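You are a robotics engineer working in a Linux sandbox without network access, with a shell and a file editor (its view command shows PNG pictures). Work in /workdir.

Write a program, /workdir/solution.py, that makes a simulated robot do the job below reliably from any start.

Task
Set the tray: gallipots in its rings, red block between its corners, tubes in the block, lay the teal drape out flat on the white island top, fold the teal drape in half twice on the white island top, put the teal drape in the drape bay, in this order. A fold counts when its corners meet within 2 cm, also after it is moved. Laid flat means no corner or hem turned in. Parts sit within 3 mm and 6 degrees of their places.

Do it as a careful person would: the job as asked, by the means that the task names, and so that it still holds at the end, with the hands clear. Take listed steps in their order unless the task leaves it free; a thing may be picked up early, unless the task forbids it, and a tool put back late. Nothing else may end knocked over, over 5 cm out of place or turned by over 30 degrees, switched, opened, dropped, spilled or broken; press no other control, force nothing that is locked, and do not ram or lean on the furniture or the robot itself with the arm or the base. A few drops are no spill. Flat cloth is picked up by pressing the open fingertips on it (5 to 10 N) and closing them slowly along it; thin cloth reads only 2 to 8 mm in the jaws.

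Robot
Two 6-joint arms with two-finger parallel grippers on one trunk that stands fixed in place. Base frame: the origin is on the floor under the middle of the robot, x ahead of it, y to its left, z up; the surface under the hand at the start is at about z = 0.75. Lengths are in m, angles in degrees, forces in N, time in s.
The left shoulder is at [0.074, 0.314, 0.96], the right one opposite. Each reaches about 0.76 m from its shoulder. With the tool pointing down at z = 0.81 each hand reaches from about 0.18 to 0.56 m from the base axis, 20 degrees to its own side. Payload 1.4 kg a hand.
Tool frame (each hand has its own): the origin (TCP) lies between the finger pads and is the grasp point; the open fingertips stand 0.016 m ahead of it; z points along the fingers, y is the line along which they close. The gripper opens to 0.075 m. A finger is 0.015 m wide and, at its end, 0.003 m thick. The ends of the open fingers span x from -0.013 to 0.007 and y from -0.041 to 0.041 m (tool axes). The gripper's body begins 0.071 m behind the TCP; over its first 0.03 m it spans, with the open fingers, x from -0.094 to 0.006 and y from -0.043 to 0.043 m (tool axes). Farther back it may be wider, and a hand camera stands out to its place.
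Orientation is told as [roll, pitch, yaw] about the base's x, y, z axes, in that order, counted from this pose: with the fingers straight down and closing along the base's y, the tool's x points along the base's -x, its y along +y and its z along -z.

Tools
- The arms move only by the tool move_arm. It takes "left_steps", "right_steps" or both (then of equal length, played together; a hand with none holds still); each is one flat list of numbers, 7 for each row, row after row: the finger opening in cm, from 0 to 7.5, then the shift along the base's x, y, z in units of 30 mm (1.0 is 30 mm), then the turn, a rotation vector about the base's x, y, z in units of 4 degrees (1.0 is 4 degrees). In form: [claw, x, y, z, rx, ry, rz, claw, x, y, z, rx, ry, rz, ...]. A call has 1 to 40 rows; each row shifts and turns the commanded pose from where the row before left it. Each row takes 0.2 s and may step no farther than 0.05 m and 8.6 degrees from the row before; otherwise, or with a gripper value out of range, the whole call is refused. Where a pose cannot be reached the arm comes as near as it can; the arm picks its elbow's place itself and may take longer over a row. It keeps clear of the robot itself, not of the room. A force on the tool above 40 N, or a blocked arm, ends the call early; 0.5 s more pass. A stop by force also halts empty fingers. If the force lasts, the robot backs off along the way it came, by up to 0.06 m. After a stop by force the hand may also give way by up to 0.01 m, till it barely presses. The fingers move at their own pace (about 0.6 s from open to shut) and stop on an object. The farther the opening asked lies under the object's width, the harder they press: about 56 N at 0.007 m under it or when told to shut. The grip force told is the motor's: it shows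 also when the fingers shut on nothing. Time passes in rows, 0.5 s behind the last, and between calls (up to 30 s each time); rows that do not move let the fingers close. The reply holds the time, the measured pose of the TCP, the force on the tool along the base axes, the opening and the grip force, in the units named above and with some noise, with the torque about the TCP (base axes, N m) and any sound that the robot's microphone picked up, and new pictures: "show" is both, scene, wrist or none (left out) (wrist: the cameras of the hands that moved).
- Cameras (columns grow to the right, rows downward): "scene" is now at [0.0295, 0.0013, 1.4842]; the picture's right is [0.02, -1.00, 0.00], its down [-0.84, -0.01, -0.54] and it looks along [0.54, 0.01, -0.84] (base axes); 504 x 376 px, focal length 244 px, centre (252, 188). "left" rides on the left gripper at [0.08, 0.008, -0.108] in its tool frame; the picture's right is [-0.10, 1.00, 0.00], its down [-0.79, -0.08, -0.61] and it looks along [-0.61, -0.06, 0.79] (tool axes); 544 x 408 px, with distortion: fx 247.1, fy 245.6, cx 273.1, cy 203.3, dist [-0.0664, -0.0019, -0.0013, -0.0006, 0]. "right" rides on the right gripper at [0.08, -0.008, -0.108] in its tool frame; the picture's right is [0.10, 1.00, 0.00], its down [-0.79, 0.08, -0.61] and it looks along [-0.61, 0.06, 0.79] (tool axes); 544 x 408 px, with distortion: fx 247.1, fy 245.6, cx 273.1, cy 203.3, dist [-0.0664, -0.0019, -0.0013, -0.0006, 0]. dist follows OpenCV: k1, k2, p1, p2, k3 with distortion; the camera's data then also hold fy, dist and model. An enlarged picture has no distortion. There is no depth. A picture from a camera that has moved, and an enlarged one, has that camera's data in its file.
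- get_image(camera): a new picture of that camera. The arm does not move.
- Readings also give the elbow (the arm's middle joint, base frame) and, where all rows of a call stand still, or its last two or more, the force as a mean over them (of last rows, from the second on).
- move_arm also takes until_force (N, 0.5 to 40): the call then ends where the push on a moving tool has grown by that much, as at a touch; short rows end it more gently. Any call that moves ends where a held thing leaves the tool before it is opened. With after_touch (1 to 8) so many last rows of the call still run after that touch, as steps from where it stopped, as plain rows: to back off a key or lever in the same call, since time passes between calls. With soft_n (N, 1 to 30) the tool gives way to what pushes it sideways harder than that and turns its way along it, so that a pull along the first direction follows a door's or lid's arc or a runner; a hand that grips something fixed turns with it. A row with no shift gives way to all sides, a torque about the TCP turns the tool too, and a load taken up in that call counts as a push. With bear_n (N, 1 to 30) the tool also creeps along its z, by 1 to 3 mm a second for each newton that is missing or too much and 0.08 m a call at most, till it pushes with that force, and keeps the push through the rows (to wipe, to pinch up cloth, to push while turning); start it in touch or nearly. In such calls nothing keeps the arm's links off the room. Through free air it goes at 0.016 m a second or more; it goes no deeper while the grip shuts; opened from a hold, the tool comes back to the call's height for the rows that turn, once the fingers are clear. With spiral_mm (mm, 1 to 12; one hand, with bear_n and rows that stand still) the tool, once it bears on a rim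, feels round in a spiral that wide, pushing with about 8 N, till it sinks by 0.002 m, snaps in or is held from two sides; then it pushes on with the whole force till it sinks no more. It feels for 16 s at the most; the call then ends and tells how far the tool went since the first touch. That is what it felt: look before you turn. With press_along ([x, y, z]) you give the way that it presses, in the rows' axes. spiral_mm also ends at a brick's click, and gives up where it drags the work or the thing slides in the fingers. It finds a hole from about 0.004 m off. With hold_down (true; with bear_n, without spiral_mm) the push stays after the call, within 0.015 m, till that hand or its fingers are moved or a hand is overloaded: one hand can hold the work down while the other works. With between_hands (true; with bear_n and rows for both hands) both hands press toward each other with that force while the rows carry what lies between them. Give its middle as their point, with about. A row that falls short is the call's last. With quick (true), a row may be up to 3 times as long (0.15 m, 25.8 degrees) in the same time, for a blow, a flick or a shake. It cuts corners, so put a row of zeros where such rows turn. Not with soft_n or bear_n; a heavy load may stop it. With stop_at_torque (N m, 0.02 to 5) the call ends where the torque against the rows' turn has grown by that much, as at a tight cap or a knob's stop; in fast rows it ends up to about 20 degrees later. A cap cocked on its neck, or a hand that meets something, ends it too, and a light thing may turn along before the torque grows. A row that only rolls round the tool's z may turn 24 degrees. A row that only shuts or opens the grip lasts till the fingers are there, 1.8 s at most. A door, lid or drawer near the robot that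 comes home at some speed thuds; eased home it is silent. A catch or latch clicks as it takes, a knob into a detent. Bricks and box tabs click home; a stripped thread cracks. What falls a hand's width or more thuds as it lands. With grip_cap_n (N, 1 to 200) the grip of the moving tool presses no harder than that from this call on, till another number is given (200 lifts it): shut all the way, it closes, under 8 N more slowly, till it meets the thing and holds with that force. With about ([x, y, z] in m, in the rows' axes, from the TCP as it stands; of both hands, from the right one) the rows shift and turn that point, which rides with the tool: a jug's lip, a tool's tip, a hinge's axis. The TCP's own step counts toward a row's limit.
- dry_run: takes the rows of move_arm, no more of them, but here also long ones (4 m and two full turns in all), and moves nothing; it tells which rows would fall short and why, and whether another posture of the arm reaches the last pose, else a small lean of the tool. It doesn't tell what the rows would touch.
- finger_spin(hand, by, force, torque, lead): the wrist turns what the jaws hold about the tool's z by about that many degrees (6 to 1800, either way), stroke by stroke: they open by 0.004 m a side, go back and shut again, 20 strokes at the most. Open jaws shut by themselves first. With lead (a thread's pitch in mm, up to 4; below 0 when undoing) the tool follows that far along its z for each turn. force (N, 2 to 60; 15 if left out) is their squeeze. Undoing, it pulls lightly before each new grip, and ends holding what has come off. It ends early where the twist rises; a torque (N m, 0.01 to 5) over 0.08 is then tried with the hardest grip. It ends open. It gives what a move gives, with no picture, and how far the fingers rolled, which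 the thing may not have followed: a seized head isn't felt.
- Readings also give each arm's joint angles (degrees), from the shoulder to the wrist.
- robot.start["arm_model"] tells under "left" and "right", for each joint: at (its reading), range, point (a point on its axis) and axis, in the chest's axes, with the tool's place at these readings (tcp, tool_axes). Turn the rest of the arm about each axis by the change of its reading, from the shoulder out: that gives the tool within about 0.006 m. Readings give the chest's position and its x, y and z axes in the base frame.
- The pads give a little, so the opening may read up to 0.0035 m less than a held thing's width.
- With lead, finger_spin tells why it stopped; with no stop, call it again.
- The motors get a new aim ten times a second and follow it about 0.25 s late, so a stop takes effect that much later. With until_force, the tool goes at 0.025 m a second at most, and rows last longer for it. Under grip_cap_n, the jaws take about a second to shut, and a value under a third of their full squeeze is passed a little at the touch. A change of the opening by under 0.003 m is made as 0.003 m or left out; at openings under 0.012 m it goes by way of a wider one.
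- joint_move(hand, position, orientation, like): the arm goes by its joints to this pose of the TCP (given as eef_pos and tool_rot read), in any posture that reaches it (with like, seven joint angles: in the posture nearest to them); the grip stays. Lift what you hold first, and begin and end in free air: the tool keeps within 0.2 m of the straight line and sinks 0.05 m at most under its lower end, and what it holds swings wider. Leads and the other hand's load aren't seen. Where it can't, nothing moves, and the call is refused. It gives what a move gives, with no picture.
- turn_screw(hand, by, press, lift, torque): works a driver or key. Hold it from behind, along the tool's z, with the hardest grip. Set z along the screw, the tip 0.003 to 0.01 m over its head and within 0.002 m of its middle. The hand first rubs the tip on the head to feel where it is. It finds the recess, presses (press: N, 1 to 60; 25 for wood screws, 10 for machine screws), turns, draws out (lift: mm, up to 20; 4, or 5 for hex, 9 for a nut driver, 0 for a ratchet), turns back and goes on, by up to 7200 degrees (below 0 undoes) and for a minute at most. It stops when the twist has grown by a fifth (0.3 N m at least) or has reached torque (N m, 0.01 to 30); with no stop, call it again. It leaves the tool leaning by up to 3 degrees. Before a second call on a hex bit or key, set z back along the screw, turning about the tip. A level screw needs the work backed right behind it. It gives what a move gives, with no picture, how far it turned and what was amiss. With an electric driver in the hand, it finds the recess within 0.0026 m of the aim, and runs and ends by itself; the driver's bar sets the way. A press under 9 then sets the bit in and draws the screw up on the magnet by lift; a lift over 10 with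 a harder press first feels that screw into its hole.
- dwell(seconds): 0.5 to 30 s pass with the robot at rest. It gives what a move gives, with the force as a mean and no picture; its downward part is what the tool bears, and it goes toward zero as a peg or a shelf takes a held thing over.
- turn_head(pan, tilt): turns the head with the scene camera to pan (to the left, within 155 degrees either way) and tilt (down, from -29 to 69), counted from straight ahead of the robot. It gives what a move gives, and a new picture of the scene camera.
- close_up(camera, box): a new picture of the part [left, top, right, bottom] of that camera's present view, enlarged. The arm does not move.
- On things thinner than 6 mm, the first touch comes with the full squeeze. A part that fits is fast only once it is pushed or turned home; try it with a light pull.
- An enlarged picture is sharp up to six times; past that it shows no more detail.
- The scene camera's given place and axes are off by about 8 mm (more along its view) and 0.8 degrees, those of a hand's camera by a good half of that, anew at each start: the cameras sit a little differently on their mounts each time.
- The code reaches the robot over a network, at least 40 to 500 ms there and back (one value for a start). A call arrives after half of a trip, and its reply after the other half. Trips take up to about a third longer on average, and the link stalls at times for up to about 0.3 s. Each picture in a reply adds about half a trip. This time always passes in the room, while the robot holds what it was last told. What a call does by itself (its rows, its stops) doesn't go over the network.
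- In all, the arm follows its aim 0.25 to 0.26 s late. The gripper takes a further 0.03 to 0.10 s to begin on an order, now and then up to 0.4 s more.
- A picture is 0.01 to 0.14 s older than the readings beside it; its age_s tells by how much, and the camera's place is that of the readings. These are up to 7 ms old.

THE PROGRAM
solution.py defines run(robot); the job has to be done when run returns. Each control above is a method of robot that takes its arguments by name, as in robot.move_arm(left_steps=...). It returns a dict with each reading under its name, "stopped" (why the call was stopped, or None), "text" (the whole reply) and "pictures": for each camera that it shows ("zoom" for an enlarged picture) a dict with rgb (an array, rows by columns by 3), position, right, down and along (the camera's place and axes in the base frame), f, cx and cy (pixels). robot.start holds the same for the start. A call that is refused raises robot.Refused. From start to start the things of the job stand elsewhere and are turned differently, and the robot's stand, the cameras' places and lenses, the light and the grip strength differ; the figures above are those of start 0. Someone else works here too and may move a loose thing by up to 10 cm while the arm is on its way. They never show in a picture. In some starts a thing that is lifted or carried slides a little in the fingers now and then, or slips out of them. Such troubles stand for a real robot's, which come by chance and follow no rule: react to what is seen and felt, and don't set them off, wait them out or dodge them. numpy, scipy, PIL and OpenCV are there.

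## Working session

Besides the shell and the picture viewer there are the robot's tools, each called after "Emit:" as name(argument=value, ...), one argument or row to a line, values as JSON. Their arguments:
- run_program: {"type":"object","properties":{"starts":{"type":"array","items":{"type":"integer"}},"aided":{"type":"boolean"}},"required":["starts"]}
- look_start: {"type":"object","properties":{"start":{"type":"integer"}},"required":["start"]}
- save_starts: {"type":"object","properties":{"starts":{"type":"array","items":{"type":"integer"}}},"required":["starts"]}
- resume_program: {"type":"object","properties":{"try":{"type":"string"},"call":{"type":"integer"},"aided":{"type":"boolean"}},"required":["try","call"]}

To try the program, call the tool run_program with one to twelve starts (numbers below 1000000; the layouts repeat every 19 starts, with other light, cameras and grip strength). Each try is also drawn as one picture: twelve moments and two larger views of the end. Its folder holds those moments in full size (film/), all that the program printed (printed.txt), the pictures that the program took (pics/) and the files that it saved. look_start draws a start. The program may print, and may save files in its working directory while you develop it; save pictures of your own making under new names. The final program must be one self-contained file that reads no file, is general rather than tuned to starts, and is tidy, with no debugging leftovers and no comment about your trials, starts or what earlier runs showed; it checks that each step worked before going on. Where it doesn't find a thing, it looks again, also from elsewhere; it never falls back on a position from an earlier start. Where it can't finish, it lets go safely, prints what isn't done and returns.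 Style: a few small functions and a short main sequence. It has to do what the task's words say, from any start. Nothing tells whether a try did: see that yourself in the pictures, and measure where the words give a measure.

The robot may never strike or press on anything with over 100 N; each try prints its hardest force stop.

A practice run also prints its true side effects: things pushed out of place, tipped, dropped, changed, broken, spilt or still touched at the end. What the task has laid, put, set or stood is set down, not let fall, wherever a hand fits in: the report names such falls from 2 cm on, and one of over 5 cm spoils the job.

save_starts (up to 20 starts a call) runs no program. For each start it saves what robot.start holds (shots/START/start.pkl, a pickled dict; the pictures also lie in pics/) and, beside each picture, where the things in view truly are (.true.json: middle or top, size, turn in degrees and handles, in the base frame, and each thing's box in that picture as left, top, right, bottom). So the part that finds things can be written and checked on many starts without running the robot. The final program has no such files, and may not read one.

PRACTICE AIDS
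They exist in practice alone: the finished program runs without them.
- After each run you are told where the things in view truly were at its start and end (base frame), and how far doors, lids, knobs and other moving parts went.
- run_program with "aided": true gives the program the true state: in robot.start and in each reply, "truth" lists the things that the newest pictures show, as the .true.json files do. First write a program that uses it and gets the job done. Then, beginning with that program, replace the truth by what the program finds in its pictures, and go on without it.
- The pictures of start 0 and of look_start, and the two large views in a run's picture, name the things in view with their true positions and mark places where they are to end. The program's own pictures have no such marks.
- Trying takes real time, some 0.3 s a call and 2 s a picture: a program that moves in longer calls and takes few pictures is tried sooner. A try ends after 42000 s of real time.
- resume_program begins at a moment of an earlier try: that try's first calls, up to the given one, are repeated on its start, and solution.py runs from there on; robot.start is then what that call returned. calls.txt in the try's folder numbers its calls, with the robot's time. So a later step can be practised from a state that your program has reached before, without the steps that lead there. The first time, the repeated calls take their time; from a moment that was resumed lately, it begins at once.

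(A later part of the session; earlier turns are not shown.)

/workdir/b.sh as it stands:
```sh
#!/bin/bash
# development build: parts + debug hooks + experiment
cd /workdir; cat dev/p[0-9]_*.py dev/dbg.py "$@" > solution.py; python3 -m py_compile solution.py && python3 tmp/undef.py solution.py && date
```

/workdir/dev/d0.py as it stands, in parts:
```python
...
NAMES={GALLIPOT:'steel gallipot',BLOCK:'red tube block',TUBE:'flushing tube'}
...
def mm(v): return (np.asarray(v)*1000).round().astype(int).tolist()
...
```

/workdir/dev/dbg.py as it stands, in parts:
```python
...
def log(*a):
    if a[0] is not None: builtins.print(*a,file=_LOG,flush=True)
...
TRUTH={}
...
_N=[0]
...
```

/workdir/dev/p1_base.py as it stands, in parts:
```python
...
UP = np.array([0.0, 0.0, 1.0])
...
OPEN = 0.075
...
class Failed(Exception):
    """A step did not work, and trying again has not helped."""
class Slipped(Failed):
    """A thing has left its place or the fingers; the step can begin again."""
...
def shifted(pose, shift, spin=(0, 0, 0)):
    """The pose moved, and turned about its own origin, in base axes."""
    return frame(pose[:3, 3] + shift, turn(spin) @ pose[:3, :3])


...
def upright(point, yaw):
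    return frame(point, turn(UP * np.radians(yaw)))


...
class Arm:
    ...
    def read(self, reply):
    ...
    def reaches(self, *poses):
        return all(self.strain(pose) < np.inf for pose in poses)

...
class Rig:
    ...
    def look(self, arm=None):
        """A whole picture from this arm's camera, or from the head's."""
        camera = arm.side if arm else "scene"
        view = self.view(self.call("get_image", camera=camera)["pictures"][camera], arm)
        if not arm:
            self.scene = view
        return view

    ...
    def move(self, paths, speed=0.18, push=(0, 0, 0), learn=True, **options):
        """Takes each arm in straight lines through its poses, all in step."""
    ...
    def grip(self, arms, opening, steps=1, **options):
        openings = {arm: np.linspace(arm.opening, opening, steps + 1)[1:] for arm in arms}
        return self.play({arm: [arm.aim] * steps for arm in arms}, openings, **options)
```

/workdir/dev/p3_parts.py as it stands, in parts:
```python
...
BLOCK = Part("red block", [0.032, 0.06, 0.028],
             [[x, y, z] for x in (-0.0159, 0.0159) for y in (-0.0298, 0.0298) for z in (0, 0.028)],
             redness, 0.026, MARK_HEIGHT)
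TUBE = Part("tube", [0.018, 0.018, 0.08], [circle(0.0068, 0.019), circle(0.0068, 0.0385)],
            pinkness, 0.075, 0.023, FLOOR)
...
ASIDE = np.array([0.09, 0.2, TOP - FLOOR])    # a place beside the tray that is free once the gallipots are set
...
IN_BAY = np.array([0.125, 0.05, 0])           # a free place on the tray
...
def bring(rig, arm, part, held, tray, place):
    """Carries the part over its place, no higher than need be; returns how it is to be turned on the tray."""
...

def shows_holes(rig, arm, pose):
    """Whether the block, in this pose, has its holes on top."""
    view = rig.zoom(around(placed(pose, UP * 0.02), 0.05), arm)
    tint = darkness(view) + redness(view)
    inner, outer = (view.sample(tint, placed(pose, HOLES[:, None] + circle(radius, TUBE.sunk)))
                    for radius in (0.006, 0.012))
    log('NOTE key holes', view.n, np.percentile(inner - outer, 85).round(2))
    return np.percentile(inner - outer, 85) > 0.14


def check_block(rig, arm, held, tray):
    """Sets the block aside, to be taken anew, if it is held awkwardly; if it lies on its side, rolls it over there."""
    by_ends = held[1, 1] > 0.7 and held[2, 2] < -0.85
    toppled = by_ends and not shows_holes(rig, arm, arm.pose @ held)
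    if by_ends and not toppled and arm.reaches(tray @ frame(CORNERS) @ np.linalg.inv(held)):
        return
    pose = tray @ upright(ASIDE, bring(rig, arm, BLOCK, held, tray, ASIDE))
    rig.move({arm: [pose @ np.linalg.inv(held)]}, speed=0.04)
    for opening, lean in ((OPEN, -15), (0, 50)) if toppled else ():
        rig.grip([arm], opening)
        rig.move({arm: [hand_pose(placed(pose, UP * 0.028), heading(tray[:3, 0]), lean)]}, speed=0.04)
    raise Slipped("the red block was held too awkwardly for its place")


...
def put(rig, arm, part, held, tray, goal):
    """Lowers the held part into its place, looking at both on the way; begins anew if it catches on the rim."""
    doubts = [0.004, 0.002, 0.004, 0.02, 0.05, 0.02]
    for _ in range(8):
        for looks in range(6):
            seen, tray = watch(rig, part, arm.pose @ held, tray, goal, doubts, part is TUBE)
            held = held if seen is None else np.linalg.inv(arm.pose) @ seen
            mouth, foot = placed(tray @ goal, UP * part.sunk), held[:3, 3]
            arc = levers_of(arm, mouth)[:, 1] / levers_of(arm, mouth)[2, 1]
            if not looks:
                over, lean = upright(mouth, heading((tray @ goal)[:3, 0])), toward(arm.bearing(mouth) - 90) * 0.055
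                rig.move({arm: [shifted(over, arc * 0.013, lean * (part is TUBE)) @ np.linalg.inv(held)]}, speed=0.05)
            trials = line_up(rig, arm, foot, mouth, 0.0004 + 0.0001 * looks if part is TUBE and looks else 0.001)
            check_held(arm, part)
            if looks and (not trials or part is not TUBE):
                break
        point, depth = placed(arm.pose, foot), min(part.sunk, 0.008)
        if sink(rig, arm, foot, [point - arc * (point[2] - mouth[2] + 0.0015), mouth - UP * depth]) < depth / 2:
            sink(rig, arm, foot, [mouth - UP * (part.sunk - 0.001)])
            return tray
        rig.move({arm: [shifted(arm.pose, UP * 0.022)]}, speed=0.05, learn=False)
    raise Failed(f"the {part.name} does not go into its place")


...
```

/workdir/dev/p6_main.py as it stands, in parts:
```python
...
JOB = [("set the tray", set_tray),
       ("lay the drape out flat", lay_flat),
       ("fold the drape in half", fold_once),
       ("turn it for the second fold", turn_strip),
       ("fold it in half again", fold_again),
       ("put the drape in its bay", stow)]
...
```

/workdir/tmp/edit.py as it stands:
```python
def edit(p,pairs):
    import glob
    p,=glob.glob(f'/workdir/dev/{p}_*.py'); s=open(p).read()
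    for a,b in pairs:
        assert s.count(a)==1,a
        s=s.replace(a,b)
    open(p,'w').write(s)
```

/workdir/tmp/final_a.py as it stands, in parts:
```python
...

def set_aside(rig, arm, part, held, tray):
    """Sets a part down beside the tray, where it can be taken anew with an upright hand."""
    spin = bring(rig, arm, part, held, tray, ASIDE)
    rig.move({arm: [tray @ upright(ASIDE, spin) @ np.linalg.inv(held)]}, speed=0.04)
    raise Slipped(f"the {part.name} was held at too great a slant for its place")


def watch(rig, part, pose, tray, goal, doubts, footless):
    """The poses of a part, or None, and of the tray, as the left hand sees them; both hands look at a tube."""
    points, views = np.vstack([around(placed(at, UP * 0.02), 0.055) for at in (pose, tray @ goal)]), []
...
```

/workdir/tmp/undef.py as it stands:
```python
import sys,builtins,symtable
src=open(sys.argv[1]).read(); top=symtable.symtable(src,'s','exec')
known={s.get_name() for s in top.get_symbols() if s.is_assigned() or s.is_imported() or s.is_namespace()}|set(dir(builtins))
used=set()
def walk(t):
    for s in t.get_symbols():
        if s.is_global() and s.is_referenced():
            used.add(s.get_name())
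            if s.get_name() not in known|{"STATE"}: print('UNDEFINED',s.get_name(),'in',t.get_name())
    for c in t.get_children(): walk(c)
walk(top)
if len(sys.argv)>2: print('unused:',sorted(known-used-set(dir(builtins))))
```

```bash
cd /workdir && cat dev/p5_drape.py
```

```text
# ---------------------------------------------------------------- holding the drape by a hem

EMPTY = 0.0008                 # shut jaws that read less hold no cloth
TWO_LAYERS = (0.00205, 0.0036)  # what they read on two flat layers
BITE, BESIDE = 0.0365, 0.008   # a hem is taken with one finger so far inside it and one so far beside it
LEANS, ROLLS = np.arange(-36, 73, 6), np.arange(-42, 91, 6)
LOW_TILTS = [(lean, roll) for lean in range(0, 49, 6) for roll in (54, 48, 42)]


class Hold:
    """A hand's place on a hem, so far along it from a corner; `inward` points across the hem into the cloth."""

    def __init__(self, arm, corner, along, reach, inward, yaw=-90, lean=0):
        self.arm, self.corner, self.along, self.reach, self.inward = arm, corner, along, reach, inward
        self.yaw, self.lean, self.roll = yaw, lean, 0
        self.hem = self.start = corner    # the place as sighted, and where the fingers shut
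        self.taken = 0                    # how far inside the hem they hold

    @property
    def tip(self):
        return placed(self.arm.pose, [0, 0, FINGER_END])

    def pose(self, tip, lean, roll):
        """The tool's pose, leaning along the hem and rolled inwards about it, with the fingertips there."""
        unrolled = hand_pose(tip, heading(self.inward) + self.yaw, lean)
        axes = turn(np.cross(self.inward, UP) * np.radians(roll)) @ unrolled[:3, :3]
        return frame(tip - axes @ [0, 0, FINGER_END], axes)

    def place(self, corner):
        """Where the fingertips belong when the corner lies there."""
        return level(corner + (self.along + self.inward) * self.reach, TOP)

    def sight(self, view, doubt):
        """Finds the corner, and the hand's place on the hem, in a picture; tells whether both show."""
        points = teal_outline(view)
        corner = sight_corner(points, self.corner, self.along, self.inward, doubt) if self.reach else self.corner
        hem = None if corner is None else sight_hem(points, corner + self.along * self.reach, self.inward)
        if hem is not None:
            self.corner, self.hem = corner, level(hem, TOP)
        return hem is not None

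    def ease(self, tips, roll, other, rolls=ROLLS, force=0):
        """The lean and roll nearest to the wanted ones that reach these places at ease beside the other arm."""
        best = (np.inf, None)
        for cost, *tilt in sorted((1.5 * abs(a - self.lean) + abs(b - roll), a, b) for a in LEANS for b in rolls):
            if cost >= best[0]:
                break
            for tip in tips:
                cost += self.arm.strain(self.pose(tip, *tilt), other, force) / len(tips) if cost < best[0] else 0
            best = min(best, (cost, tilt), key=lambda option: option[0])
        if best[1] is None:
            raise Failed(f"the drape is out of the {self.arm.side} arm's reach")
        return best[1]


def look_at_hem(rig, hold, tilt):
    """Brings the hand over its place on the hem, and returns a picture that shows the corner."""
    arm = hold.arm
    for back, doubt in ((0.07, 0.04), (0.15, 0.12), (0.07, 0.04), (0.11, 0.04), (0.15, 0.04)):
        tip = level(hold.corner + hold.along * hold.reach + hold.inward * 0.01, TOP)
        away = unit(UP * 0.4 - hold.pose(tip, *hold.ease([tip], tilt, NO_BALLS))[:3, 2])
        over = tip + away * back
        rig.travel({arm: hold.pose(over, *hold.ease([tip + UP * 0.01, over], tilt, rig.hull_beside(arm)))})
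        view = rig.look(arm)
        if hold.sight(view, doubt) and doubt < 0.05:
            return view
    raise Slipped("the drape's hem was not where it had been seen")


def scoop(rig, hold):
    """Presses one fingertip on the cloth, and sweeps the hem up against it with the other."""
    arm, force = hold.arm, 10
    for bite in BITE + np.array([0, 0.003, 0.006, 0.009]):
        arm.opening = opening = bite + BESIDE
        widths = np.r_[np.arange(opening, 0.0115, -0.005), 0]
        tilts = np.degrees(0.0006 / np.maximum(widths, 0.02))
        view, aim = look_at_hem(rig, hold, tilts[0]), bite + 0.0015
        for excess in np.arange(0.002, 0.009, 0.001):
            tip = hold.hem + hold.inward * (aim - opening / 2)
            tips = [tip, tip + hold.inward * opening / 2]
            lean, _ = hold.ease(tips, tilts[0], rig.hull_beside(arm), tilts[:1], force)
            lower = rig.press(arm, hold.pose(tip, lean, tilts[0]), force)
            view.refresh()
            hold.sight(view, 0.04)
            off = (hold.tip - hold.hem) @ hold.inward + opening / 2 - bite
            log('NOTE press', arm.side, round(lower, 4), 'lean', lean, 'off', round(off, 4), 'J3', round(np.degrees(arm.angles[2])))
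            if abs(lower) < 0.004 and -0.0015 < off < excess:
                break
            aim -= np.clip(off / 2, -0.002, 0.002) * (abs(lower) < 0.004)
        inner = level(hold.tip + hold.inward * opening / 2, TOP)
        poses = [hold.pose(inner - hold.inward * max(width, 0.003) / 2, lean, tilt)
                 for width, tilt in zip(widths, tilts)]
        if rig.play({arm: arm.aims(poses[1:], -force * UP)}, {arm: widths[1:]}):
            rig.grip([arm], 0)
        poses = [shifted(pose, UP * 0.012) for pose in poses]
        rig.move({arm: poses[-1:]}, speed=0.05, learn=False)
        hold.taken = (inner - hold.hem) @ hold.inward
        log('NOTE scoop', arm.side, arm.width, 'taken', round(hold.taken, 4), 'reach', round((inner - hold.corner) @ hold.along, 4))
        if arm.width > EMPTY:
            hold.reach, hold.start, hold.lean = (inner - hold.corner) @ hold.along, inner, lean
            return
        rig.play({arm: arm.aims(poses[::-1], np.zeros(3))}, {arm: widths[::-1]})
        rig.move({arm: [shifted(poses[0], UP * 0.04)]})
    raise Failed("the drape's hem could not be picked up")


def gather(rig, hold, slant):
    """Sets a fingertip on the table on either side of a corner, and shuts them on all its layers."""
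    arm, force = hold.arm, 9
    for hold.reach in hold.reach + np.array([0, 0.003, 0.006]):
        arm.opening, hold.lean = min(OPEN, 3 * hold.reach + 0.028), 6
        view, hold.lean = look_at_hem(rig, hold, 0), slant
        for _ in range(4):
            lean, _ = hold.ease([hold.place(hold.corner)], 0, rig.hull_beside(arm), [0], force)
            lower = rig.press(arm, hold.pose(hold.place(hold.corner), lean, 0), force)
            view.refresh()
            hold.sight(view, 0.04)
            if max(abs(lower), apart(hold.tip, hold.place(hold.corner))) < 0.004:
                break
        pose, hold.start = hold.pose(level(hold.tip, TOP), lean, 0), level(hold.tip, TOP)
        widths = np.r_[np.arange(arm.opening - 0.008, 0.0115, -0.008), 0]
        if rig.play({arm: arm.aims([pose] * len(widths), -force * UP)}, {arm: widths}):
            rig.grip([arm], 0)
        log('NOTE key gather', arm.side[0], arm.width, 'lean', lean, ((hold.tip - hold.corner) @ np.c_[hold.inward, hold.along] * 1000).round())
        taken = (hold.tip - hold.corner) @ (hold.inward + hold.along) / 2
        rig.move({arm: [shifted(pose, UP * 0.012)]}, speed=0.05, learn=False)
        if arm.width > EMPTY:
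            hold.reach, hold.taken, hold.lean = taken, taken, lean
            return
        rig.grip([arm], OPEN)
        rig.move({arm: [shifted(pose, UP * 0.05)]})
    raise Failed("the drape's corner could not be picked up")


def lower_finger(hold, tilt, along, inward, up, opening=OPEN):
    """The pose of the rolled hand that has its lower fingertip so far along, inwards and up from the corner."""
    across = hold.inward * np.cos(np.radians(tilt[1])) + UP * np.sin(np.radians(tilt[1]))
    tip = level(hold.corner, TOP + up) + hold.along * along + hold.inward * inward
    return hold.pose(tip + across * (opening / 2 + 0.003), *tilt)


def easiest_tilt(rig, hold, steps):
    """The least strain with which the lower finger takes these steps, and the lean and roll for it."""
    other = rig.hull_beside(hold.arm) - [0, 0, 0, 0.008]
    return min((max(hold.arm.strain(lower_finger(hold, tilt, *step), other) for step in steps)
                + 0.1 * abs(tilt[0] - 24) - tilt[1], tilt) for tilt in LOW_TILTS)


def face_corner(rig, hold, last_step):
    """Sets the lower finger on the top in front of the corner, and finds the corner from there."""
    arm, points, beside = hold.arm, survey_drape(rig), (0.01, -0.028)
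    arm.opening, hold.corner = OPEN, points[(points @ (hold.along + hold.inward)).argmin()]
    _, tilt = easiest_tilt(rig, hold, [(*beside, 0), last_step])
    log('PEEK', _N[0]); log('NOTE trace', arm.side[0], tilt, mm(hold.corner[:2]))
    rig.travel({arm: lower_finger(hold, tilt, *beside, 0.05)})
    rig.feel_top(arm, lower_finger(hold, tilt, *beside, 0), 4)
    seen = sight_corner(teal_outline(rig.look(arm)), hold.corner, hold.along, hold.inward, 0.05)
    hold.corner = hold.corner if seen is None else seen


def slip_under(rig, hold, holder, depth, space):
    """Slides the lower finger under the hem beside the hand that holds it up; tells whether cloth covers it now."""
    arm, (far, aside) = hold.arm, (holder.tip - hold.corner) @ np.c_[hold.along, hold.inward]
    stroke = np.array([(0, -0.042, 0.022), (0, -0.016, 0.018), (0, -0.011, 0.002), (-0.055, depth - 0.012, 0)])
    ways = []
    for along in far - space - np.array([0, 0.006, 0.015, 0.025, 0.035]):
        hem = (aside - holder.taken) * along / far
        steps, entry = stroke + (along, hem, 0), hold.corner + hold.along * along + hold.inward * hem
        strain, tilt = easiest_tilt(rig, hold, steps)
        ways.append((strain - 2000 * along, tilt, steps, level(entry, TOP + 0.008)))
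    _, tilt, steps, guess = min(ways, key=lambda way: way[0])
    hold.lean, hold.roll = tilt
    log('NOTE trace in', mm([far, aside, far - steps[0][0]]), tilt)
    if rig.move({arm: [shifted(arm.pose, UP * 0.015), lower_finger(hold, tilt, *steps[0])]}, 0.08):
        return False
    hem = sight_hem(teal_outline(rig.look(arm), guess[2]), guess, hold.inward, 0.04)
    log('PEEKB', _N[0]); log('NOTE key hem', None if hem is None else mm((hem - guess) @ hold.inward))
    poses = [shifted(lower_finger(hold, tilt, *step), 0 if hem is None else hem - guess) for step in steps]
    if rig.move({arm: poses[1:3]}, 0.06):
        return False
    log(TRUTH and log('PEEKS', rig.look(holder.arm).n) or None); log(TRUTH and log('PEEKD', rig.look(arm).n) or None)
    if rig.move({arm: poses[2:]}, 0.05, -0.6 * UP):
        return False
    view = rig.look(arm)
    log('PEEKE', _N[0])
    finger = [[(0, np.copysign(y, -arm.pose[2, 1]), 0.008) for y in np.linspace(0.035, 0.045, 11)]]
    return view.sample(teal_mask(view).astype(np.float32), placed(arm.pose, finger)).min() > 0.5


def raised(hold, height):
    """Where a hand holds its corner up so that the hem runs taut to the other corner."""
    return hold.start + (hold.inward + hold.along / 3) * height ** 2 / 0.2 + UP * height


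def run_to_corner(rig, hold, holder, steps):
    """Runs the lower finger along under the hem, slackens it and shuts the jaws; tells whether they hold two layers."""
    arm, (_, tilt) = hold.arm, easiest_tilt(rig, hold, [steps[0], steps[-1]])
    halfway = lower_finger(hold, np.mean([tilt, (hold.lean, hold.roll)], 0), 0.06, steps[0][1] + 0.006, 0.001)
    poses, (hold.lean, hold.roll) = [lower_finger(hold, tilt, *step) for step in steps], tilt
    if rig.move({arm: [halfway, poses[0]]}, speed=0.05, push=-1.5 * UP):
        return False
    log(TRUTH and log('PEEKC', rig.look(arm).n) or None)
    carry(rig, {holder: [holder.tip + holder.along * V('give', 0.01) - UP * V('sink', 0.008)]}, speed=0.05)
    if rig.play({arm: arm.aims(poses, np.zeros(3))}, {arm: [step[3] for step in steps]}):
        rig.grip([arm], 0)
    log('NOTE key traced', arm.side[0], arm.width); peek(rig, arm); pairs(rig, 't')
    return TWO_LAYERS[0] < arm.width < TWO_LAYERS[1]


def take_corner(rig, hold, holder, lift, space):
    """Takes a corner by its faces; the other hand holds the hem up so high, and so far from where the finger enters."""
    for height, depth in ((lift, 0.028), (lift + 0.004, 0.032)):
        steps = [(0.02, depth, 0.007 * (1 - width / OPEN), width) for width in (*np.arange(OPEN, 0.012, -0.01), 0)]
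        carry(rig, {holder: [raised(holder, height)]}, speed=0.08)
        face_corner(rig, hold, steps[-1])
        if slip_under(rig, hold, holder, depth, space) and run_to_corner(rig, hold, holder, steps):
            hold.reach, hold.taken, hold.start = 0.023, 0.014, level(hold.tip, TOP)
            return
        log('NOTE key missed')
        hold.arm.opening = max(hold.arm.opening, 0.02)
        way_out = np.array([[0, 0.005], [0.045, 0.01], [0.045, 0.07]]) @ [-hold.inward, UP]
        carry(rig, {hold: hold.tip + way_out}, speed=0.06)
        rest(rig, [hold.arm])
    raise Slipped("the drape's corner could not be taken between the fingers")


def carry(rig, ways, tilts=None, speed=0.12, push=(0, 0, 0)):
    """Takes the fingertips of each hold through its points, all in step; tilts holds yaw, lean and roll for each."""
    last, paths = {hold: hold.tip for hold in ways}, {hold.arm: [] for hold in ways}
    hulls = {arm: arm.hull(arm.angles + arm.offsets) for arm in rig.arms}
    for index, ends in enumerate(zip(*ways.values())):
        count = int(max(np.linalg.norm(end - last[hold]) for hold, end in zip(ways, ends)) / (0.6 * speed)) + 1
        for hold, tilt in zip(ways, np.broadcast_to(tilts[index], (2, 3)) if tilts else []):
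            hold.yaw, hold.lean, hold.roll = tilt
        for tips in np.linspace(list(last.values()), ends, count + 1)[1:]:
            for hold, tip in zip(ways, tips):
                arm, other = hold.arm, hulls[rig.other(hold.arm)]
                pose = hold.pose(tip, *hold.ease([tip], hold.roll, other))
                paths[arm].append(pose)
                hulls[arm] = arm.hull(arm.solve(pose)[0] + arm.offsets)
        last = dict(zip(ways, ends))
    stopped = rig.move(paths, speed=speed, push=push)
    if stopped or any(hold.arm.opening == 0 and hold.arm.width < EMPTY for hold in ways):
        raise Slipped("the drape slipped out of the fingers")


def settle_tips(rig, ends):
    for _ in range(2):
        off = {hold: [end] for hold, end in ends.items() if np.linalg.norm(end - hold.tip) > 0.0015}
        if off:
            carry(rig, off)


def let_go(rig, ends, opening=0.06, stroke=()):
    """Opens the fingers at these places just over the top, so that the hem unrolls, and withdraws with a stroke."""
    settle_tips(rig, ends)
    log(note_release(rig, ends))
    rig.grip([hold.arm for hold in ends], opening, round(opening / 0.02))
    way = np.array([*stroke, (0.03, 0.09)] if stroke else [(0, 0.06), (0, 0.11)])
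    leave(rig, {hold: level(hold.tip, TOP) + way @ [hold.inward, UP] for hold in ends}, 0.06 if stroke else 0.12)


def leave(rig, ways, speed):
    """Takes empty hands to rest through these places, or straight up from where they are held up."""
< truncated lines 267-369 >
...s[order], FLAT[0], [0.015, 0.025], 0.01)
        points = survey_drape(rig)
        log('PEEK', _N[0]); corners(); log('NOTE key blunt', np.array(blunt_corners(points)).astype(int))
        if has_size(points, FLAT, 0.013) and not any(blunt_corners(points)):
            return
    raise Failed("the drape would not lie flat")


def far_corner(view, hold, guess, doubts):
    """The corner that lies across the cloth from this hold, as near to the guess as it shows; or None."""
    points = teal_outline(view)
    sightings = [sight_corner(points, guess, hold.along, -hold.inward, doubt) for doubt in doubts]
    return next((corner for corner in sightings if corner is not None), None)


def near_holds(rig, reach, yaw=-90):
    left, right, far_right, far_left = four_corners(survey_drape(rig))
    way = unit(far_left + far_right - left - right)
    across = np.cross(way, UP)
    return [Hold(*place, reach, way, yaw) for place in zip(rig.arms, (left, right), (across, -across))]


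class Fold:
    """Two held corners on their way to the free ones; leads tell how far aside and short of these to let go."""

    def __init__(self, rig, holds, length, leads):
        self.rig, self.holds, self.leads, self.way = rig, holds, leads, holds[0].inward
        self.length, self.taken = length, np.mean([hold.taken for hold in holds])
        self.half = length / 2 - 0.018 - self.taken
        self.free, self.unseen, self.bias = {}, set(holds), np.zeros(3)

    def feel(self, tilts):
        """Touches the top with each hand, tilted as it is to land, to learn how high it then really is."""
        path = np.array([[0, 0.035], [-0.005, 0.04], [-0.01, 0.04]]) @ [self.way, UP]
        carry(self.rig, {hold: hold.start + hold.along * 0.003 + path for hold in self.holds}, tilts)
        for hold in self.holds:
            pose = hold.arm.pose
            log(None); before = hold.arm.offsets
            self.rig.feel_top(hold.arm, shifted(pose, UP * (TOP + 0.006 - hold.tip[2]) - self.way * 0.01), 4)
            self.rig.move({hold.arm: [pose]}, speed=0.08, learn=False)
            log('NOTE key felt', hold.arm.side[0], mm(hold.arm.point[2] - hold.arm.true_tool(hold.arm.angles, hold.arm.told, before)[2, 3]))

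    def draw_up(self, far, tilts):
        """Lifts the held corners till the free ones are drawn to this distance from the robot."""
        near = np.mean([hold.corner[0] for hold in self.holds])
        ahead, high = 0.25 - near - self.taken, self.length + 0.325 - self.taken - far
        rise = np.array([[0, 0.06], [ahead, self.half], [ahead, high], [ahead + 0.03, self.half]]) @ [self.way, UP]
        carry(self.rig, {hold: hold.start + hold.along * 0.003 + rise for hold in self.holds}, tilts)
        self.free = {hold: hold.corner + self.way * (far - near) for hold in self.holds}
        self.look()

    def sight(self, hold, view, doubts=(0.06, 0.1)):
        """Looks for the corner on which this hold is to land; one that is still unseen is taken to move with it."""
        corner = far_corner(view, hold, self.free[hold], doubts)
        log(note_free(hold, corner, self.free))
        if corner is not None and view.pose[2, 3] > TOP + 0.085:
            self.unseen, shift = self.unseen - {hold}, corner - self.free[hold]
            for other in self.unseen | {hold}:
                self.free[other] = self.free[other] + shift

    def ends(self, height):
        return {hold: level(self.free[hold] + self.bias, TOP + height)
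                + hold.along * (hold.reach + aside) - self.way * (hold.taken + short)
                for hold, (aside, short) in zip(self.holds, self.leads)}

    def close_in(self, stages, tilts=None):
        """Takes the hands through places so far short of their ends and so high."""
        path = np.array(stages) @ [-self.way, UP]
        carry(self.rig, {hold: end + path for hold, end in self.ends(0).items()}, tilts, 0.09)

    def look(self):
        for hold in self.holds[::-1]:
            self.sight(hold, self.rig.look(hold.arm))

    def lay_over(self, *stages):
        for stage in stages:
            self.close_in([self.half * np.array(stage)])
            self.look()

    def landing_line(self):
        """Where, along the hem, the head sees that the right hand belongs for the side edges to meet; or None."""
        right, free = self.holds[1], self.free[self.holds[1]]
        view = self.rig.zoom(np.vstack([around(right.tip, 0.04), around(free, 0.05)]))
        log('PEEKG', _N[0])
        held, loose = teal_outline(view, right.tip[2]) - right.tip, teal_outline(view)
        loose = loose[(held @ self.way > 0.03) & (apart(loose, free) < 0.06)]
        edge = loose[apart(loose[:, None], loose + self.way * 0.012).min(1, initial=1) < 0.003]
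        held = held[(np.abs(held @ self.way - 0.006) < 0.018) & (np.abs(held @ right.along) < 0.045)]
        if min(len(edge), len(held)) < 3:
            return None
        overhang = -held[(held @ right.along).argmin()] @ (right.along + 0.6 * self.way)
        log('NOTE mark', mm(np.median(edge, axis=0)[:2]), 'overhang', mm(overhang))
        return np.median(edge @ right.along) + overhang

    def descend(self, tilts):
        """Lays the held corners over till they are just above the free ones; the head has a share in the aim."""
        right, lines = self.holds[1], []
        for short, high in ((0.68, 0.8), (0.54, 0.68), (0.35, 0.5)):
            self.lay_over((short, high))
            line = self.landing_line() if high > 0.6 else None
            lines += [] if line is None else [line]
            if lines:
                aside = np.mean(lines) - (self.ends(0)[right] - self.bias) @ right.along
                self.bias += right.along * (0.4 * aside - self.bias @ right.along)
        self.close_in([(0.022, 0.035), (0.006, 0.02)], tilts)
        self.close_in([(0, 0.018)])

    def shortfall(self):
        """How far the right hand, close above the free corner, still has to go ahead, as its camera sees from aside."""
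        right = self.holds[1]
        view = self.rig.look(right.arm)
        eye, rays = view.origin - right.tip, teal_outline(view) - view.origin
        points = eye - rays * ((eye @ right.along + 0.02) / np.maximum(rays @ right.along, 1e-6))[:, None]
        ahead = points[points[:, 2] < 0.002] @ self.way
        return ahead.max() - 0.0285 if len(ahead) else np.inf

    def home_in(self, tilts):
        """Lands the held corners by sight, anew from above if the cloth slides away."""
        self.descend(tilts[1:])
        for play in (0.0055, 0.006, 0.007, 0.009):
            short = self.shortfall()
            log('NOTE key home', mm(short), 'bias', mm(self.bias[:2]), 'off', mm(self.holds[1].tip - self.ends(0.018)[self.holds[1]]))
            if abs(short) < play:
                return
            self.close_in([(0.022, 0.035), (0.05, 0.075)], tilts[1::-1])
            self.bias += self.way * np.clip(0.7 * short, -0.012, 0.012) * np.isfinite(short)
            self.descend(tilts[1:])


def check_size(rig, sides, play, fault):
    if not has_size(survey_drape(rig), sides, play):
        raise Failed(fault)


def flip_hem(rig, spot, way, clear):
    """Pins the cloth with one fingertip, and opens the other one along it to push a turned hem over."""
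    arm, force, widths = rig.left if spot[1] > -0.08 else rig.right, 7, np.linspace(0.015, OPEN, 13)
    hold, tilts = Hold(arm, spot, np.cross(way, UP), 0, way), np.degrees(clear / widths)
    lean, _ = hold.ease([spot, spot + way * 0.06], tilts[-1], rig.hull_beside(arm), tilts[-1:], force)
    poses = [hold.pose(level(spot, CLOTH) + way * width / 2, lean, tilt) for width, tilt in zip(widths, tilts)]
    arm.opening = widths[0]
    rig.travel({arm: shifted(poses[0], UP * 0.04)})
    rig.feel_top(arm, poses[0], force)
    rig.play({arm: arm.aims(poses[1:], -force * UP)}, {arm: widths[1:]})
    log(TRUTH and log('PEEKL', rig.look(arm).n) or None)
    way_out = np.array([[0, 0.007], [0.02, 0.009], [0.02, 0.05]]) @ [way, UP]
    leave(rig, {hold: level(hold.tip, CLOTH) + way_out}, 0.05)


def unroll_hem(rig, margin, contrast):
    """Turns the hem of the folded drape's top layer out, wherever it has stayed turned back."""
    for share, clear in ((30, 0.0025), (85, 0.001), (50, 0.0003), (15, 0), (70, -0.0005), (30, -0.001), (None, None)):
        view, points = picture_drape(rig)
        corners = four_corners(points)
        lip, way = turned_hem(view, corners, margin, contrast), unit([-1, -1, 1, 1] @ corners)
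        if not len(lip):
            return
        log('NOTE key lip', len(lip)); log('PEEK', _N[0]); pairs(None, 'key')
        if share:
            asides, backs = ((lip - corners[3]) @ np.c_[np.cross(way, UP), -way]).T
            aside = np.percentile(asides, share, method="nearest")
            back = np.percentile(backs[np.abs(asides - aside) < 0.02], 85) + 0.028
            spot = corners[3] + np.cross(way, UP) * np.clip(aside, 0.025, apart(*corners[2:]) - 0.025) - way * back
            flip_hem(rig, spot, toward(max(0, heading(way))), clear)
    raise Failed("the drape's hem stays turned back")


def fold_once(rig, tray):
    holds = near_holds(rig, 0.015)
    for hold in holds[::-1]:
        scoop(rig, hold)
    fold = Fold(rig, holds, DRAPE[0], V('leads1', [(0.001, 0.013), (0.008, -0.001)]))
    fold.draw_up(max(0.46, tray[0, 3] + 0.145), [(-90, 0, 0)] * 4)
    fold.lay_over((0.5, 0.7), (0.27, 0.5))
    fold.close_in([(0.02, 0.047), (0, 0.027)], [[(-90, 30, roll), (-90, 0, roll)] for roll in (-18, -30)])
    let_go(rig, fold.ends(0.027))
    unroll_hem(rig, margin=0.014, contrast=0.1)
    check_size(rig, DRAPE / [2, 1], 0.025, "the corners of the first fold do not meet")


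def left_bound(tray):
    """How far to the left the folded drape may swing, well clear of the tray and within both hands' reach."""
    return placed(tray, TRAY_RIM)[:, 1].min() / 3 - 0.035


def turn_strip(rig, tray):
    """Turns the folded drape to the right by a quarter, sliding it under the fingertips of both hands."""
    corners = four_corners(survey_drape(rig))
    turned = heading(max([[1, -1, -1, 1], [-1, -1, 1, 1]] @ corners, key=np.linalg.norm)) - 90
    knots = np.add(V('knots', [[0.42, -0.235, -30], [0.445, -0.215, -60], [0.455, -0.165, -94]]), [0, left_bound(tray), 0])
    knots = np.vstack([[*corners.mean(0)[:2], turned], knots[[*(knots[:2, 2] < turned), True]]])
    path = np.vstack([knots[0], *(np.linspace(a, b, 4)[1:] for a, b in zip(knots, knots[1:]))])
    lefts, rights = np.swapaxes([placed(upright(level(place, CLOTH), place[2]), V('spots', [[-0.075, 0.075, 0], [0.01, -0.128, 0]]))
                                 for place in path], 0, 1)
    left = touch_cloth(rig, rig.left, lefts[0], 4, 0.004, V('left_yaw', -18), roll=V('left_roll', 24))
    right = touch_cloth(rig, rig.right, rights[0], 4, 0.004, V('turn_yaw', 75), lean=12)
    tilts = [[(left.yaw + angle * V('follow', 1.25), 0, V('left_roll', 24)), (right.yaw + angle, 12, 0)] for angle in path[1:, 2] - path[0, 2]]
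    carry(rig, {left: lefts[1:], right: rights[1:]}, tilts, V('turn_speed', 0.08), -4 * UP)
    lift_fingers(rig, [left, right])
    rest(rig, rig.arms)


def make_room(rig, tray):
    """Slides the turned strip away, so that both hands fit in at its near end."""
    corners = four_corners(survey_drape(rig))
    shift = [min(0.43, tray[0, 3] + 0.11) - corners[:2, 0].min(), left_bound(tray) - 0.085 - corners[0, 1], 0]
    slide_cloth(rig, rig.right, corners.mean(0) - [0, 0.016, 0], shift)
    rest(rig, [rig.right])
    draw_out(rig, rig.right, four_corners(survey_drape(rig))[:3], STRIP[1], [0.06, 0.045], 0.05)
    check_size(rig, STRIP, 0.04, "the first fold came apart as the drape was turned")


def take_end(rig):
    """Takes both corners at the near end of the strip by their faces: each hand holds the end up for the other."""
    holds = left, right = near_holds(rig, 0.012, -45)
    corners, right.yaw = [hold.corner for hold in holds], 90
    gather(rig, left, V('slant', 30))
    carry(rig, {left: [raised(left, height) for height in (0.02, 0.035, 0.046)]},
          [(-55, 42, 0), (-72, 48, 0), (-90, 60, -12)], 0.1)
    take_corner(rig, right, left, V('lift', 0.045), V('space', 0.026))
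    carry(rig, {left: [raised(left, 0.035), raised(left, 0.012) - left.inward * 0.012],
                right: [raised(right, 0.025), raised(right, 0.04)]},
          [[(-70, 36, 0), (90, 36, 30)], [(-45, 30, 0), (90, 54, 0)]], 0.08)
    let_go(rig, {left: left.tip}, 0.05)
    log(pairs(rig, 'g'))
    left.yaw = -90
    take_corner(rig, left, right, 0.044, 0.042)
    left.reach = max(0.036, apart(*corners) - right.reach - apart(left.tip, right.tip) - 0.022)
    log('NOTE key reach', mm([left.reach, apart(*corners), apart(left.tip, right.tip)]))
    for hold in holds:
        hold.corner = np.mean(corners, 0) - hold.along * STRIP[1] / 2
        hold.start = level(hold.corner + hold.along * hold.reach + hold.inward * right.reach, TOP)
    return holds


def fold_again(rig, tray):
    make_room(rig, tray)
    tilts = [[(-90, 24, roll), (90, 42, roll)] for roll in (24, 0, -24, -36)]
    fold = Fold(rig, take_end(rig), DRAPE[1], V('leads2', [(0.001, 0.043), (0.002, 0.011)]))
    fold.feel(tilts[:3])
    fold.draw_up(0.46, tilts[1:2] * 4)
    log(None); BOX[0] = fold.free[fold.holds[1]] + [[0.07, 0.25, 0], [-0.19, -0.08, 0]]
    fold.home_in(tilts[1:])
    let_go(rig, fold.ends(0.018), 0.04, [(0.02, 0.022), (0.035, 0.037)])
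    log('PEEKZ', rig.zoom(BOX.pop()).n); BOX.append(None)
    unroll_hem(rig, margin=0.085, contrast=0.19)
    points = survey_drape(rig)
    if is_notched(points) or not has_size(points, DRAPE[::-1] / 2, 0.032):
        raise Failed("the corners of the second fold do not meet")


def stow(rig, tray):
    """Slides the packet beside the bay, and draws it over the rim by the corner where its creases meet."""
    corners = four_corners(survey_drape(rig))
    log(pairs(None, 'key p', FOUR))
    slide_cloth(rig, rig.right, corners.mean(0), level(placed(tray, BAY + [-0.01, -0.2, 0]), CLOTH) - corners[0])
    rest(rig, [rig.right])
    hold = near_holds(rig, V('stow_reach', 0.014), -45)[0]
    log(pairs(None, 'key s', FOUR))
    gather(rig, hold, 42)
    log(pairs(rig, 'key h', FOUR))
    hold.inward = tray[:3, 0]
    path = placed(tray, BAY + [[0.035, -0.19, 0.04], [0.07, -0.125, 0.05], [0.045, -0.02, 0.04], [0.005, 0.058, 0.03],
                               [-0.073, V('bay_y', 0.094), 0.014]])
    carry(rig, {hold: path}, [(yaw, 24, 0) for yaw in (-58, -78, -74, -65, -54)], 0.08)
    log(pairs(rig, 'key c', FOUR))
    let_go(rig, {hold: path[-1]})
    points = placed(np.linalg.inv(tray), survey_drape(rig)) - BAY
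    log('NOTE key bay', mm(points.min(0)[:2]), mm(points.max(0)[:2])); pairs(None, 'key b', FOUR)
    if np.abs(points[:, :2]).max() > BAY_HALF + 0.025:
        raise Failed("the drape does not lie within its bay")
    if is_notched(points):
        raise Failed("the drape's corners came apart as it was moved")
```

```bash
cd /workdir && python3 - <<'EOF'
exec(open('tmp/edit.py').read())
edit('p3',[
('''def shows_holes(rig, arm, pose):''','''def set_aside(rig, arm, part, held, tray):
    """Sets the held part down on a free place, without letting go; returns its pose there."""
    place = ASIDE if part is BLOCK else IN_BAY
    pose = tray @ upright(place, bring(rig, arm, part, held, tray, place))
    rig.move({arm: [pose @ np.linalg.inv(held)]}, speed=0.04)
    return pose


def shows_holes(rig, arm, pose):'''),
('''    pose = tray @ upright(ASIDE, bring(rig, arm, BLOCK, held, tray, ASIDE))
    rig.move({arm: [pose @ np.linalg.inv(held)]}, speed=0.04)
    for opening''','''    pose = set_aside(rig, arm, BLOCK, held, tray)
    for opening'''),
('''    for _ in range(8):
        for looks in range(6):''','''    for _ in range(8 if part is TUBE else 3):
        for looks in range(6):'''),
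('''    raise Failed(f"the {part.name} does not go into its place")''','''    set_aside(rig, arm, part, held, tray)
    raise Slipped(f"the {part.name} does not go into its place as it is held")'''),
])
EOF
cat > dev/e52.py <<'EOF'
def things(part): return [(mm(t['centre']),t['tilt']) for t in TRUTH[NAMES[part]]]
_take=take; TIPPED=[]; STEP=[0]
_set_part=set_part
def set_part(rig,tray,step):
    STEP[0]=step; _set_part(rig,tray,step); log('NOTE key set',step,_N[0])
def take(rig,arm,part,pose):
    held=_take(rig,arm,part,pose)
    if STEP[0] not in TIPPED and STEP[0] in (0,1,2,3):
        TIPPED.append(STEP[0])
        hand=arm.pose; a=np.random.choice([-1,1])*np.random.uniform(14,30)
        down=shifted(hand,-UP*(0.042 if part is TUBE else 0.03))
        tipped=shifted(down,0,hand[:3,1]*np.radians(a))
        if not arm.reaches(tipped): a=-a; tipped=shifted(down,0,hand[:3,1]*np.radians(a))
        rig.move({arm:[down]},speed=0.05); rig.grip([arm],min(OPEN,arm.width+0.012)); rig.move({arm:[tipped]},speed=0.05)
        rig.grip([arm],0); rig.move({arm:[shifted(tipped,UP*0.02),hand]},speed=0.05)
        rig.look(arm); log('NOTE key TIP',STEP[0],_N[0],round(a),things(part))
    return held
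_aside=set_aside
def set_aside(rig,arm,part,held,tray):
    pose=_aside(rig,arm,part,held,tray); rig.look(arm); log('NOTE key ASIDE',_N[0],things(part)); return pose
JOB[:]=JOB[:1]
EOF
./b.sh dev/d0.py dev/e52.py; cat dev/dbg.py | head -50
```

```text
UNDEFINED tubes in stand_up
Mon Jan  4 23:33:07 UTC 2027

# ---- development only
import builtins, pickle, time, sys
np.set_printoptions(precision=4,suppress=True,linewidth=200)
_LOG=open("log.txt","w")
def log(*a):
    if a[0] is not None: builtins.print(*a,file=_LOG,flush=True)
QUALITY=[]
def quality(spare): QUALITY[:] = np.round(spare).astype(int).tolist()
TRUTH={}
_call=Rig.call
_N=[0]
_T=[time.process_time()]
def call(self,tool,**kw):
    cpu=time.process_time()-_T[0]
    r=_call(self,tool,**kw); _N[0]+=1; _T[0]=time.process_time()
    if r.get('truth'):
        names={t['name'] for t in r['truth']}
        for n in names: TRUTH[n]=[t for t in r['truth'] if t['name']==n]
    s=f"#{_N[0]} {tool} t={r.get('time')}"+(f" cpu={cpu:.1f}" if cpu>1 else '')
    for a in self.arms:
        if a.side+'_steps' in kw:
            e=''
            if hasattr(a,'goal'): e='err '+str(((a.forward(a.angles)[0]-a.forward(a.goal)[0])[:3,3]*1000).round(1))+str(np.degrees(a.angles-a.goal).round(1))
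            s+=f" | {a.side[0]} n={len(kw[a.side+'_steps'])//7} at {a.point} {e} F{a.force} w={a.width} g={r[a.side+'_grasp_force']}"
    s+=' '+str({k:v for k,v in kw.items() if not k.endswith('_steps')} or '')
    extra=[l for l in r['text'].split('\n') if not l.startswith(('time','left_','right_','chest','head','left joints','right joints')) and 'times; it has' not in l]
    log(s,*extra)
    return r
Rig.call=call
_view=Rig.view
VIEWS=[]
def view(self,picture,arm=None):
    v=_view(self,picture,arm); v.n=_N[0]
    pickle.dump(dict(n=_N[0],picture={k:x for k,x in picture.items()},pose=v.pose,side=arm and arm.side,tool=arm.pose if arm else None,width=arm.width if arm else None,arms=[a.pose for a in self.arms],state=[{k:x for k,x in a.__dict__.items()} for a in self.arms],head=self.head_errors,cast=self.casts[arm.side if arm else 'scene'],truth=dict(TRUTH)),open(f'view_{_N[0]:03d}.pkl','wb'))
    return v
Rig.view=view
def dump(rig,name,**extra):
    pickle.dump(dict(arms=[{k:v for k,v in a.__dict__.items()} for a in rig.arms],head=rig.head_errors,casts=rig.casts,eyes=[(rig.eyes[a][0].pose,rig.eyes[a][0].lens,rig.eyes[a][0].dist,rig.eyes[a][0].size,rig.eyes[a][1]) for a in rig.arms],n=_N[0],**extra),open(name+'.pkl','wb'))
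    log('DUMP',name,'at call',_N[0])
def drape_truth(rig):
    t=TRUTH.get('teal drape')
    if t: log('DRAPE',{k:v for k,v in t[0].items() if k not in('name','corners')}); return np.array(t[0]['own_corners'])

def restore(robot):
    import base64
    sts=[pickle.loads(base64.b64decode(x)) for x in STATE]
    st=min(sts,key=lambda st:sum(np.abs(np.radians(robot.start[d['side']+'_joint angles'])[JOINTS]-d['angles']).sum() for d in st['arms'])+abs(st['time']-robot.start['time'])*(0.01 if st['time'] else 0))
    rig=Rig.__new__(Rig); rig.robot=robot; rig.arms=[]
    for d in st['arms']:
```

```bash
cd /workdir && sed -i '1a def tubes(): return things(TUBE)' dev/e52.py && ./b.sh dev/d0.py dev/e52.py
```

```text
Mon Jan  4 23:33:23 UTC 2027
```

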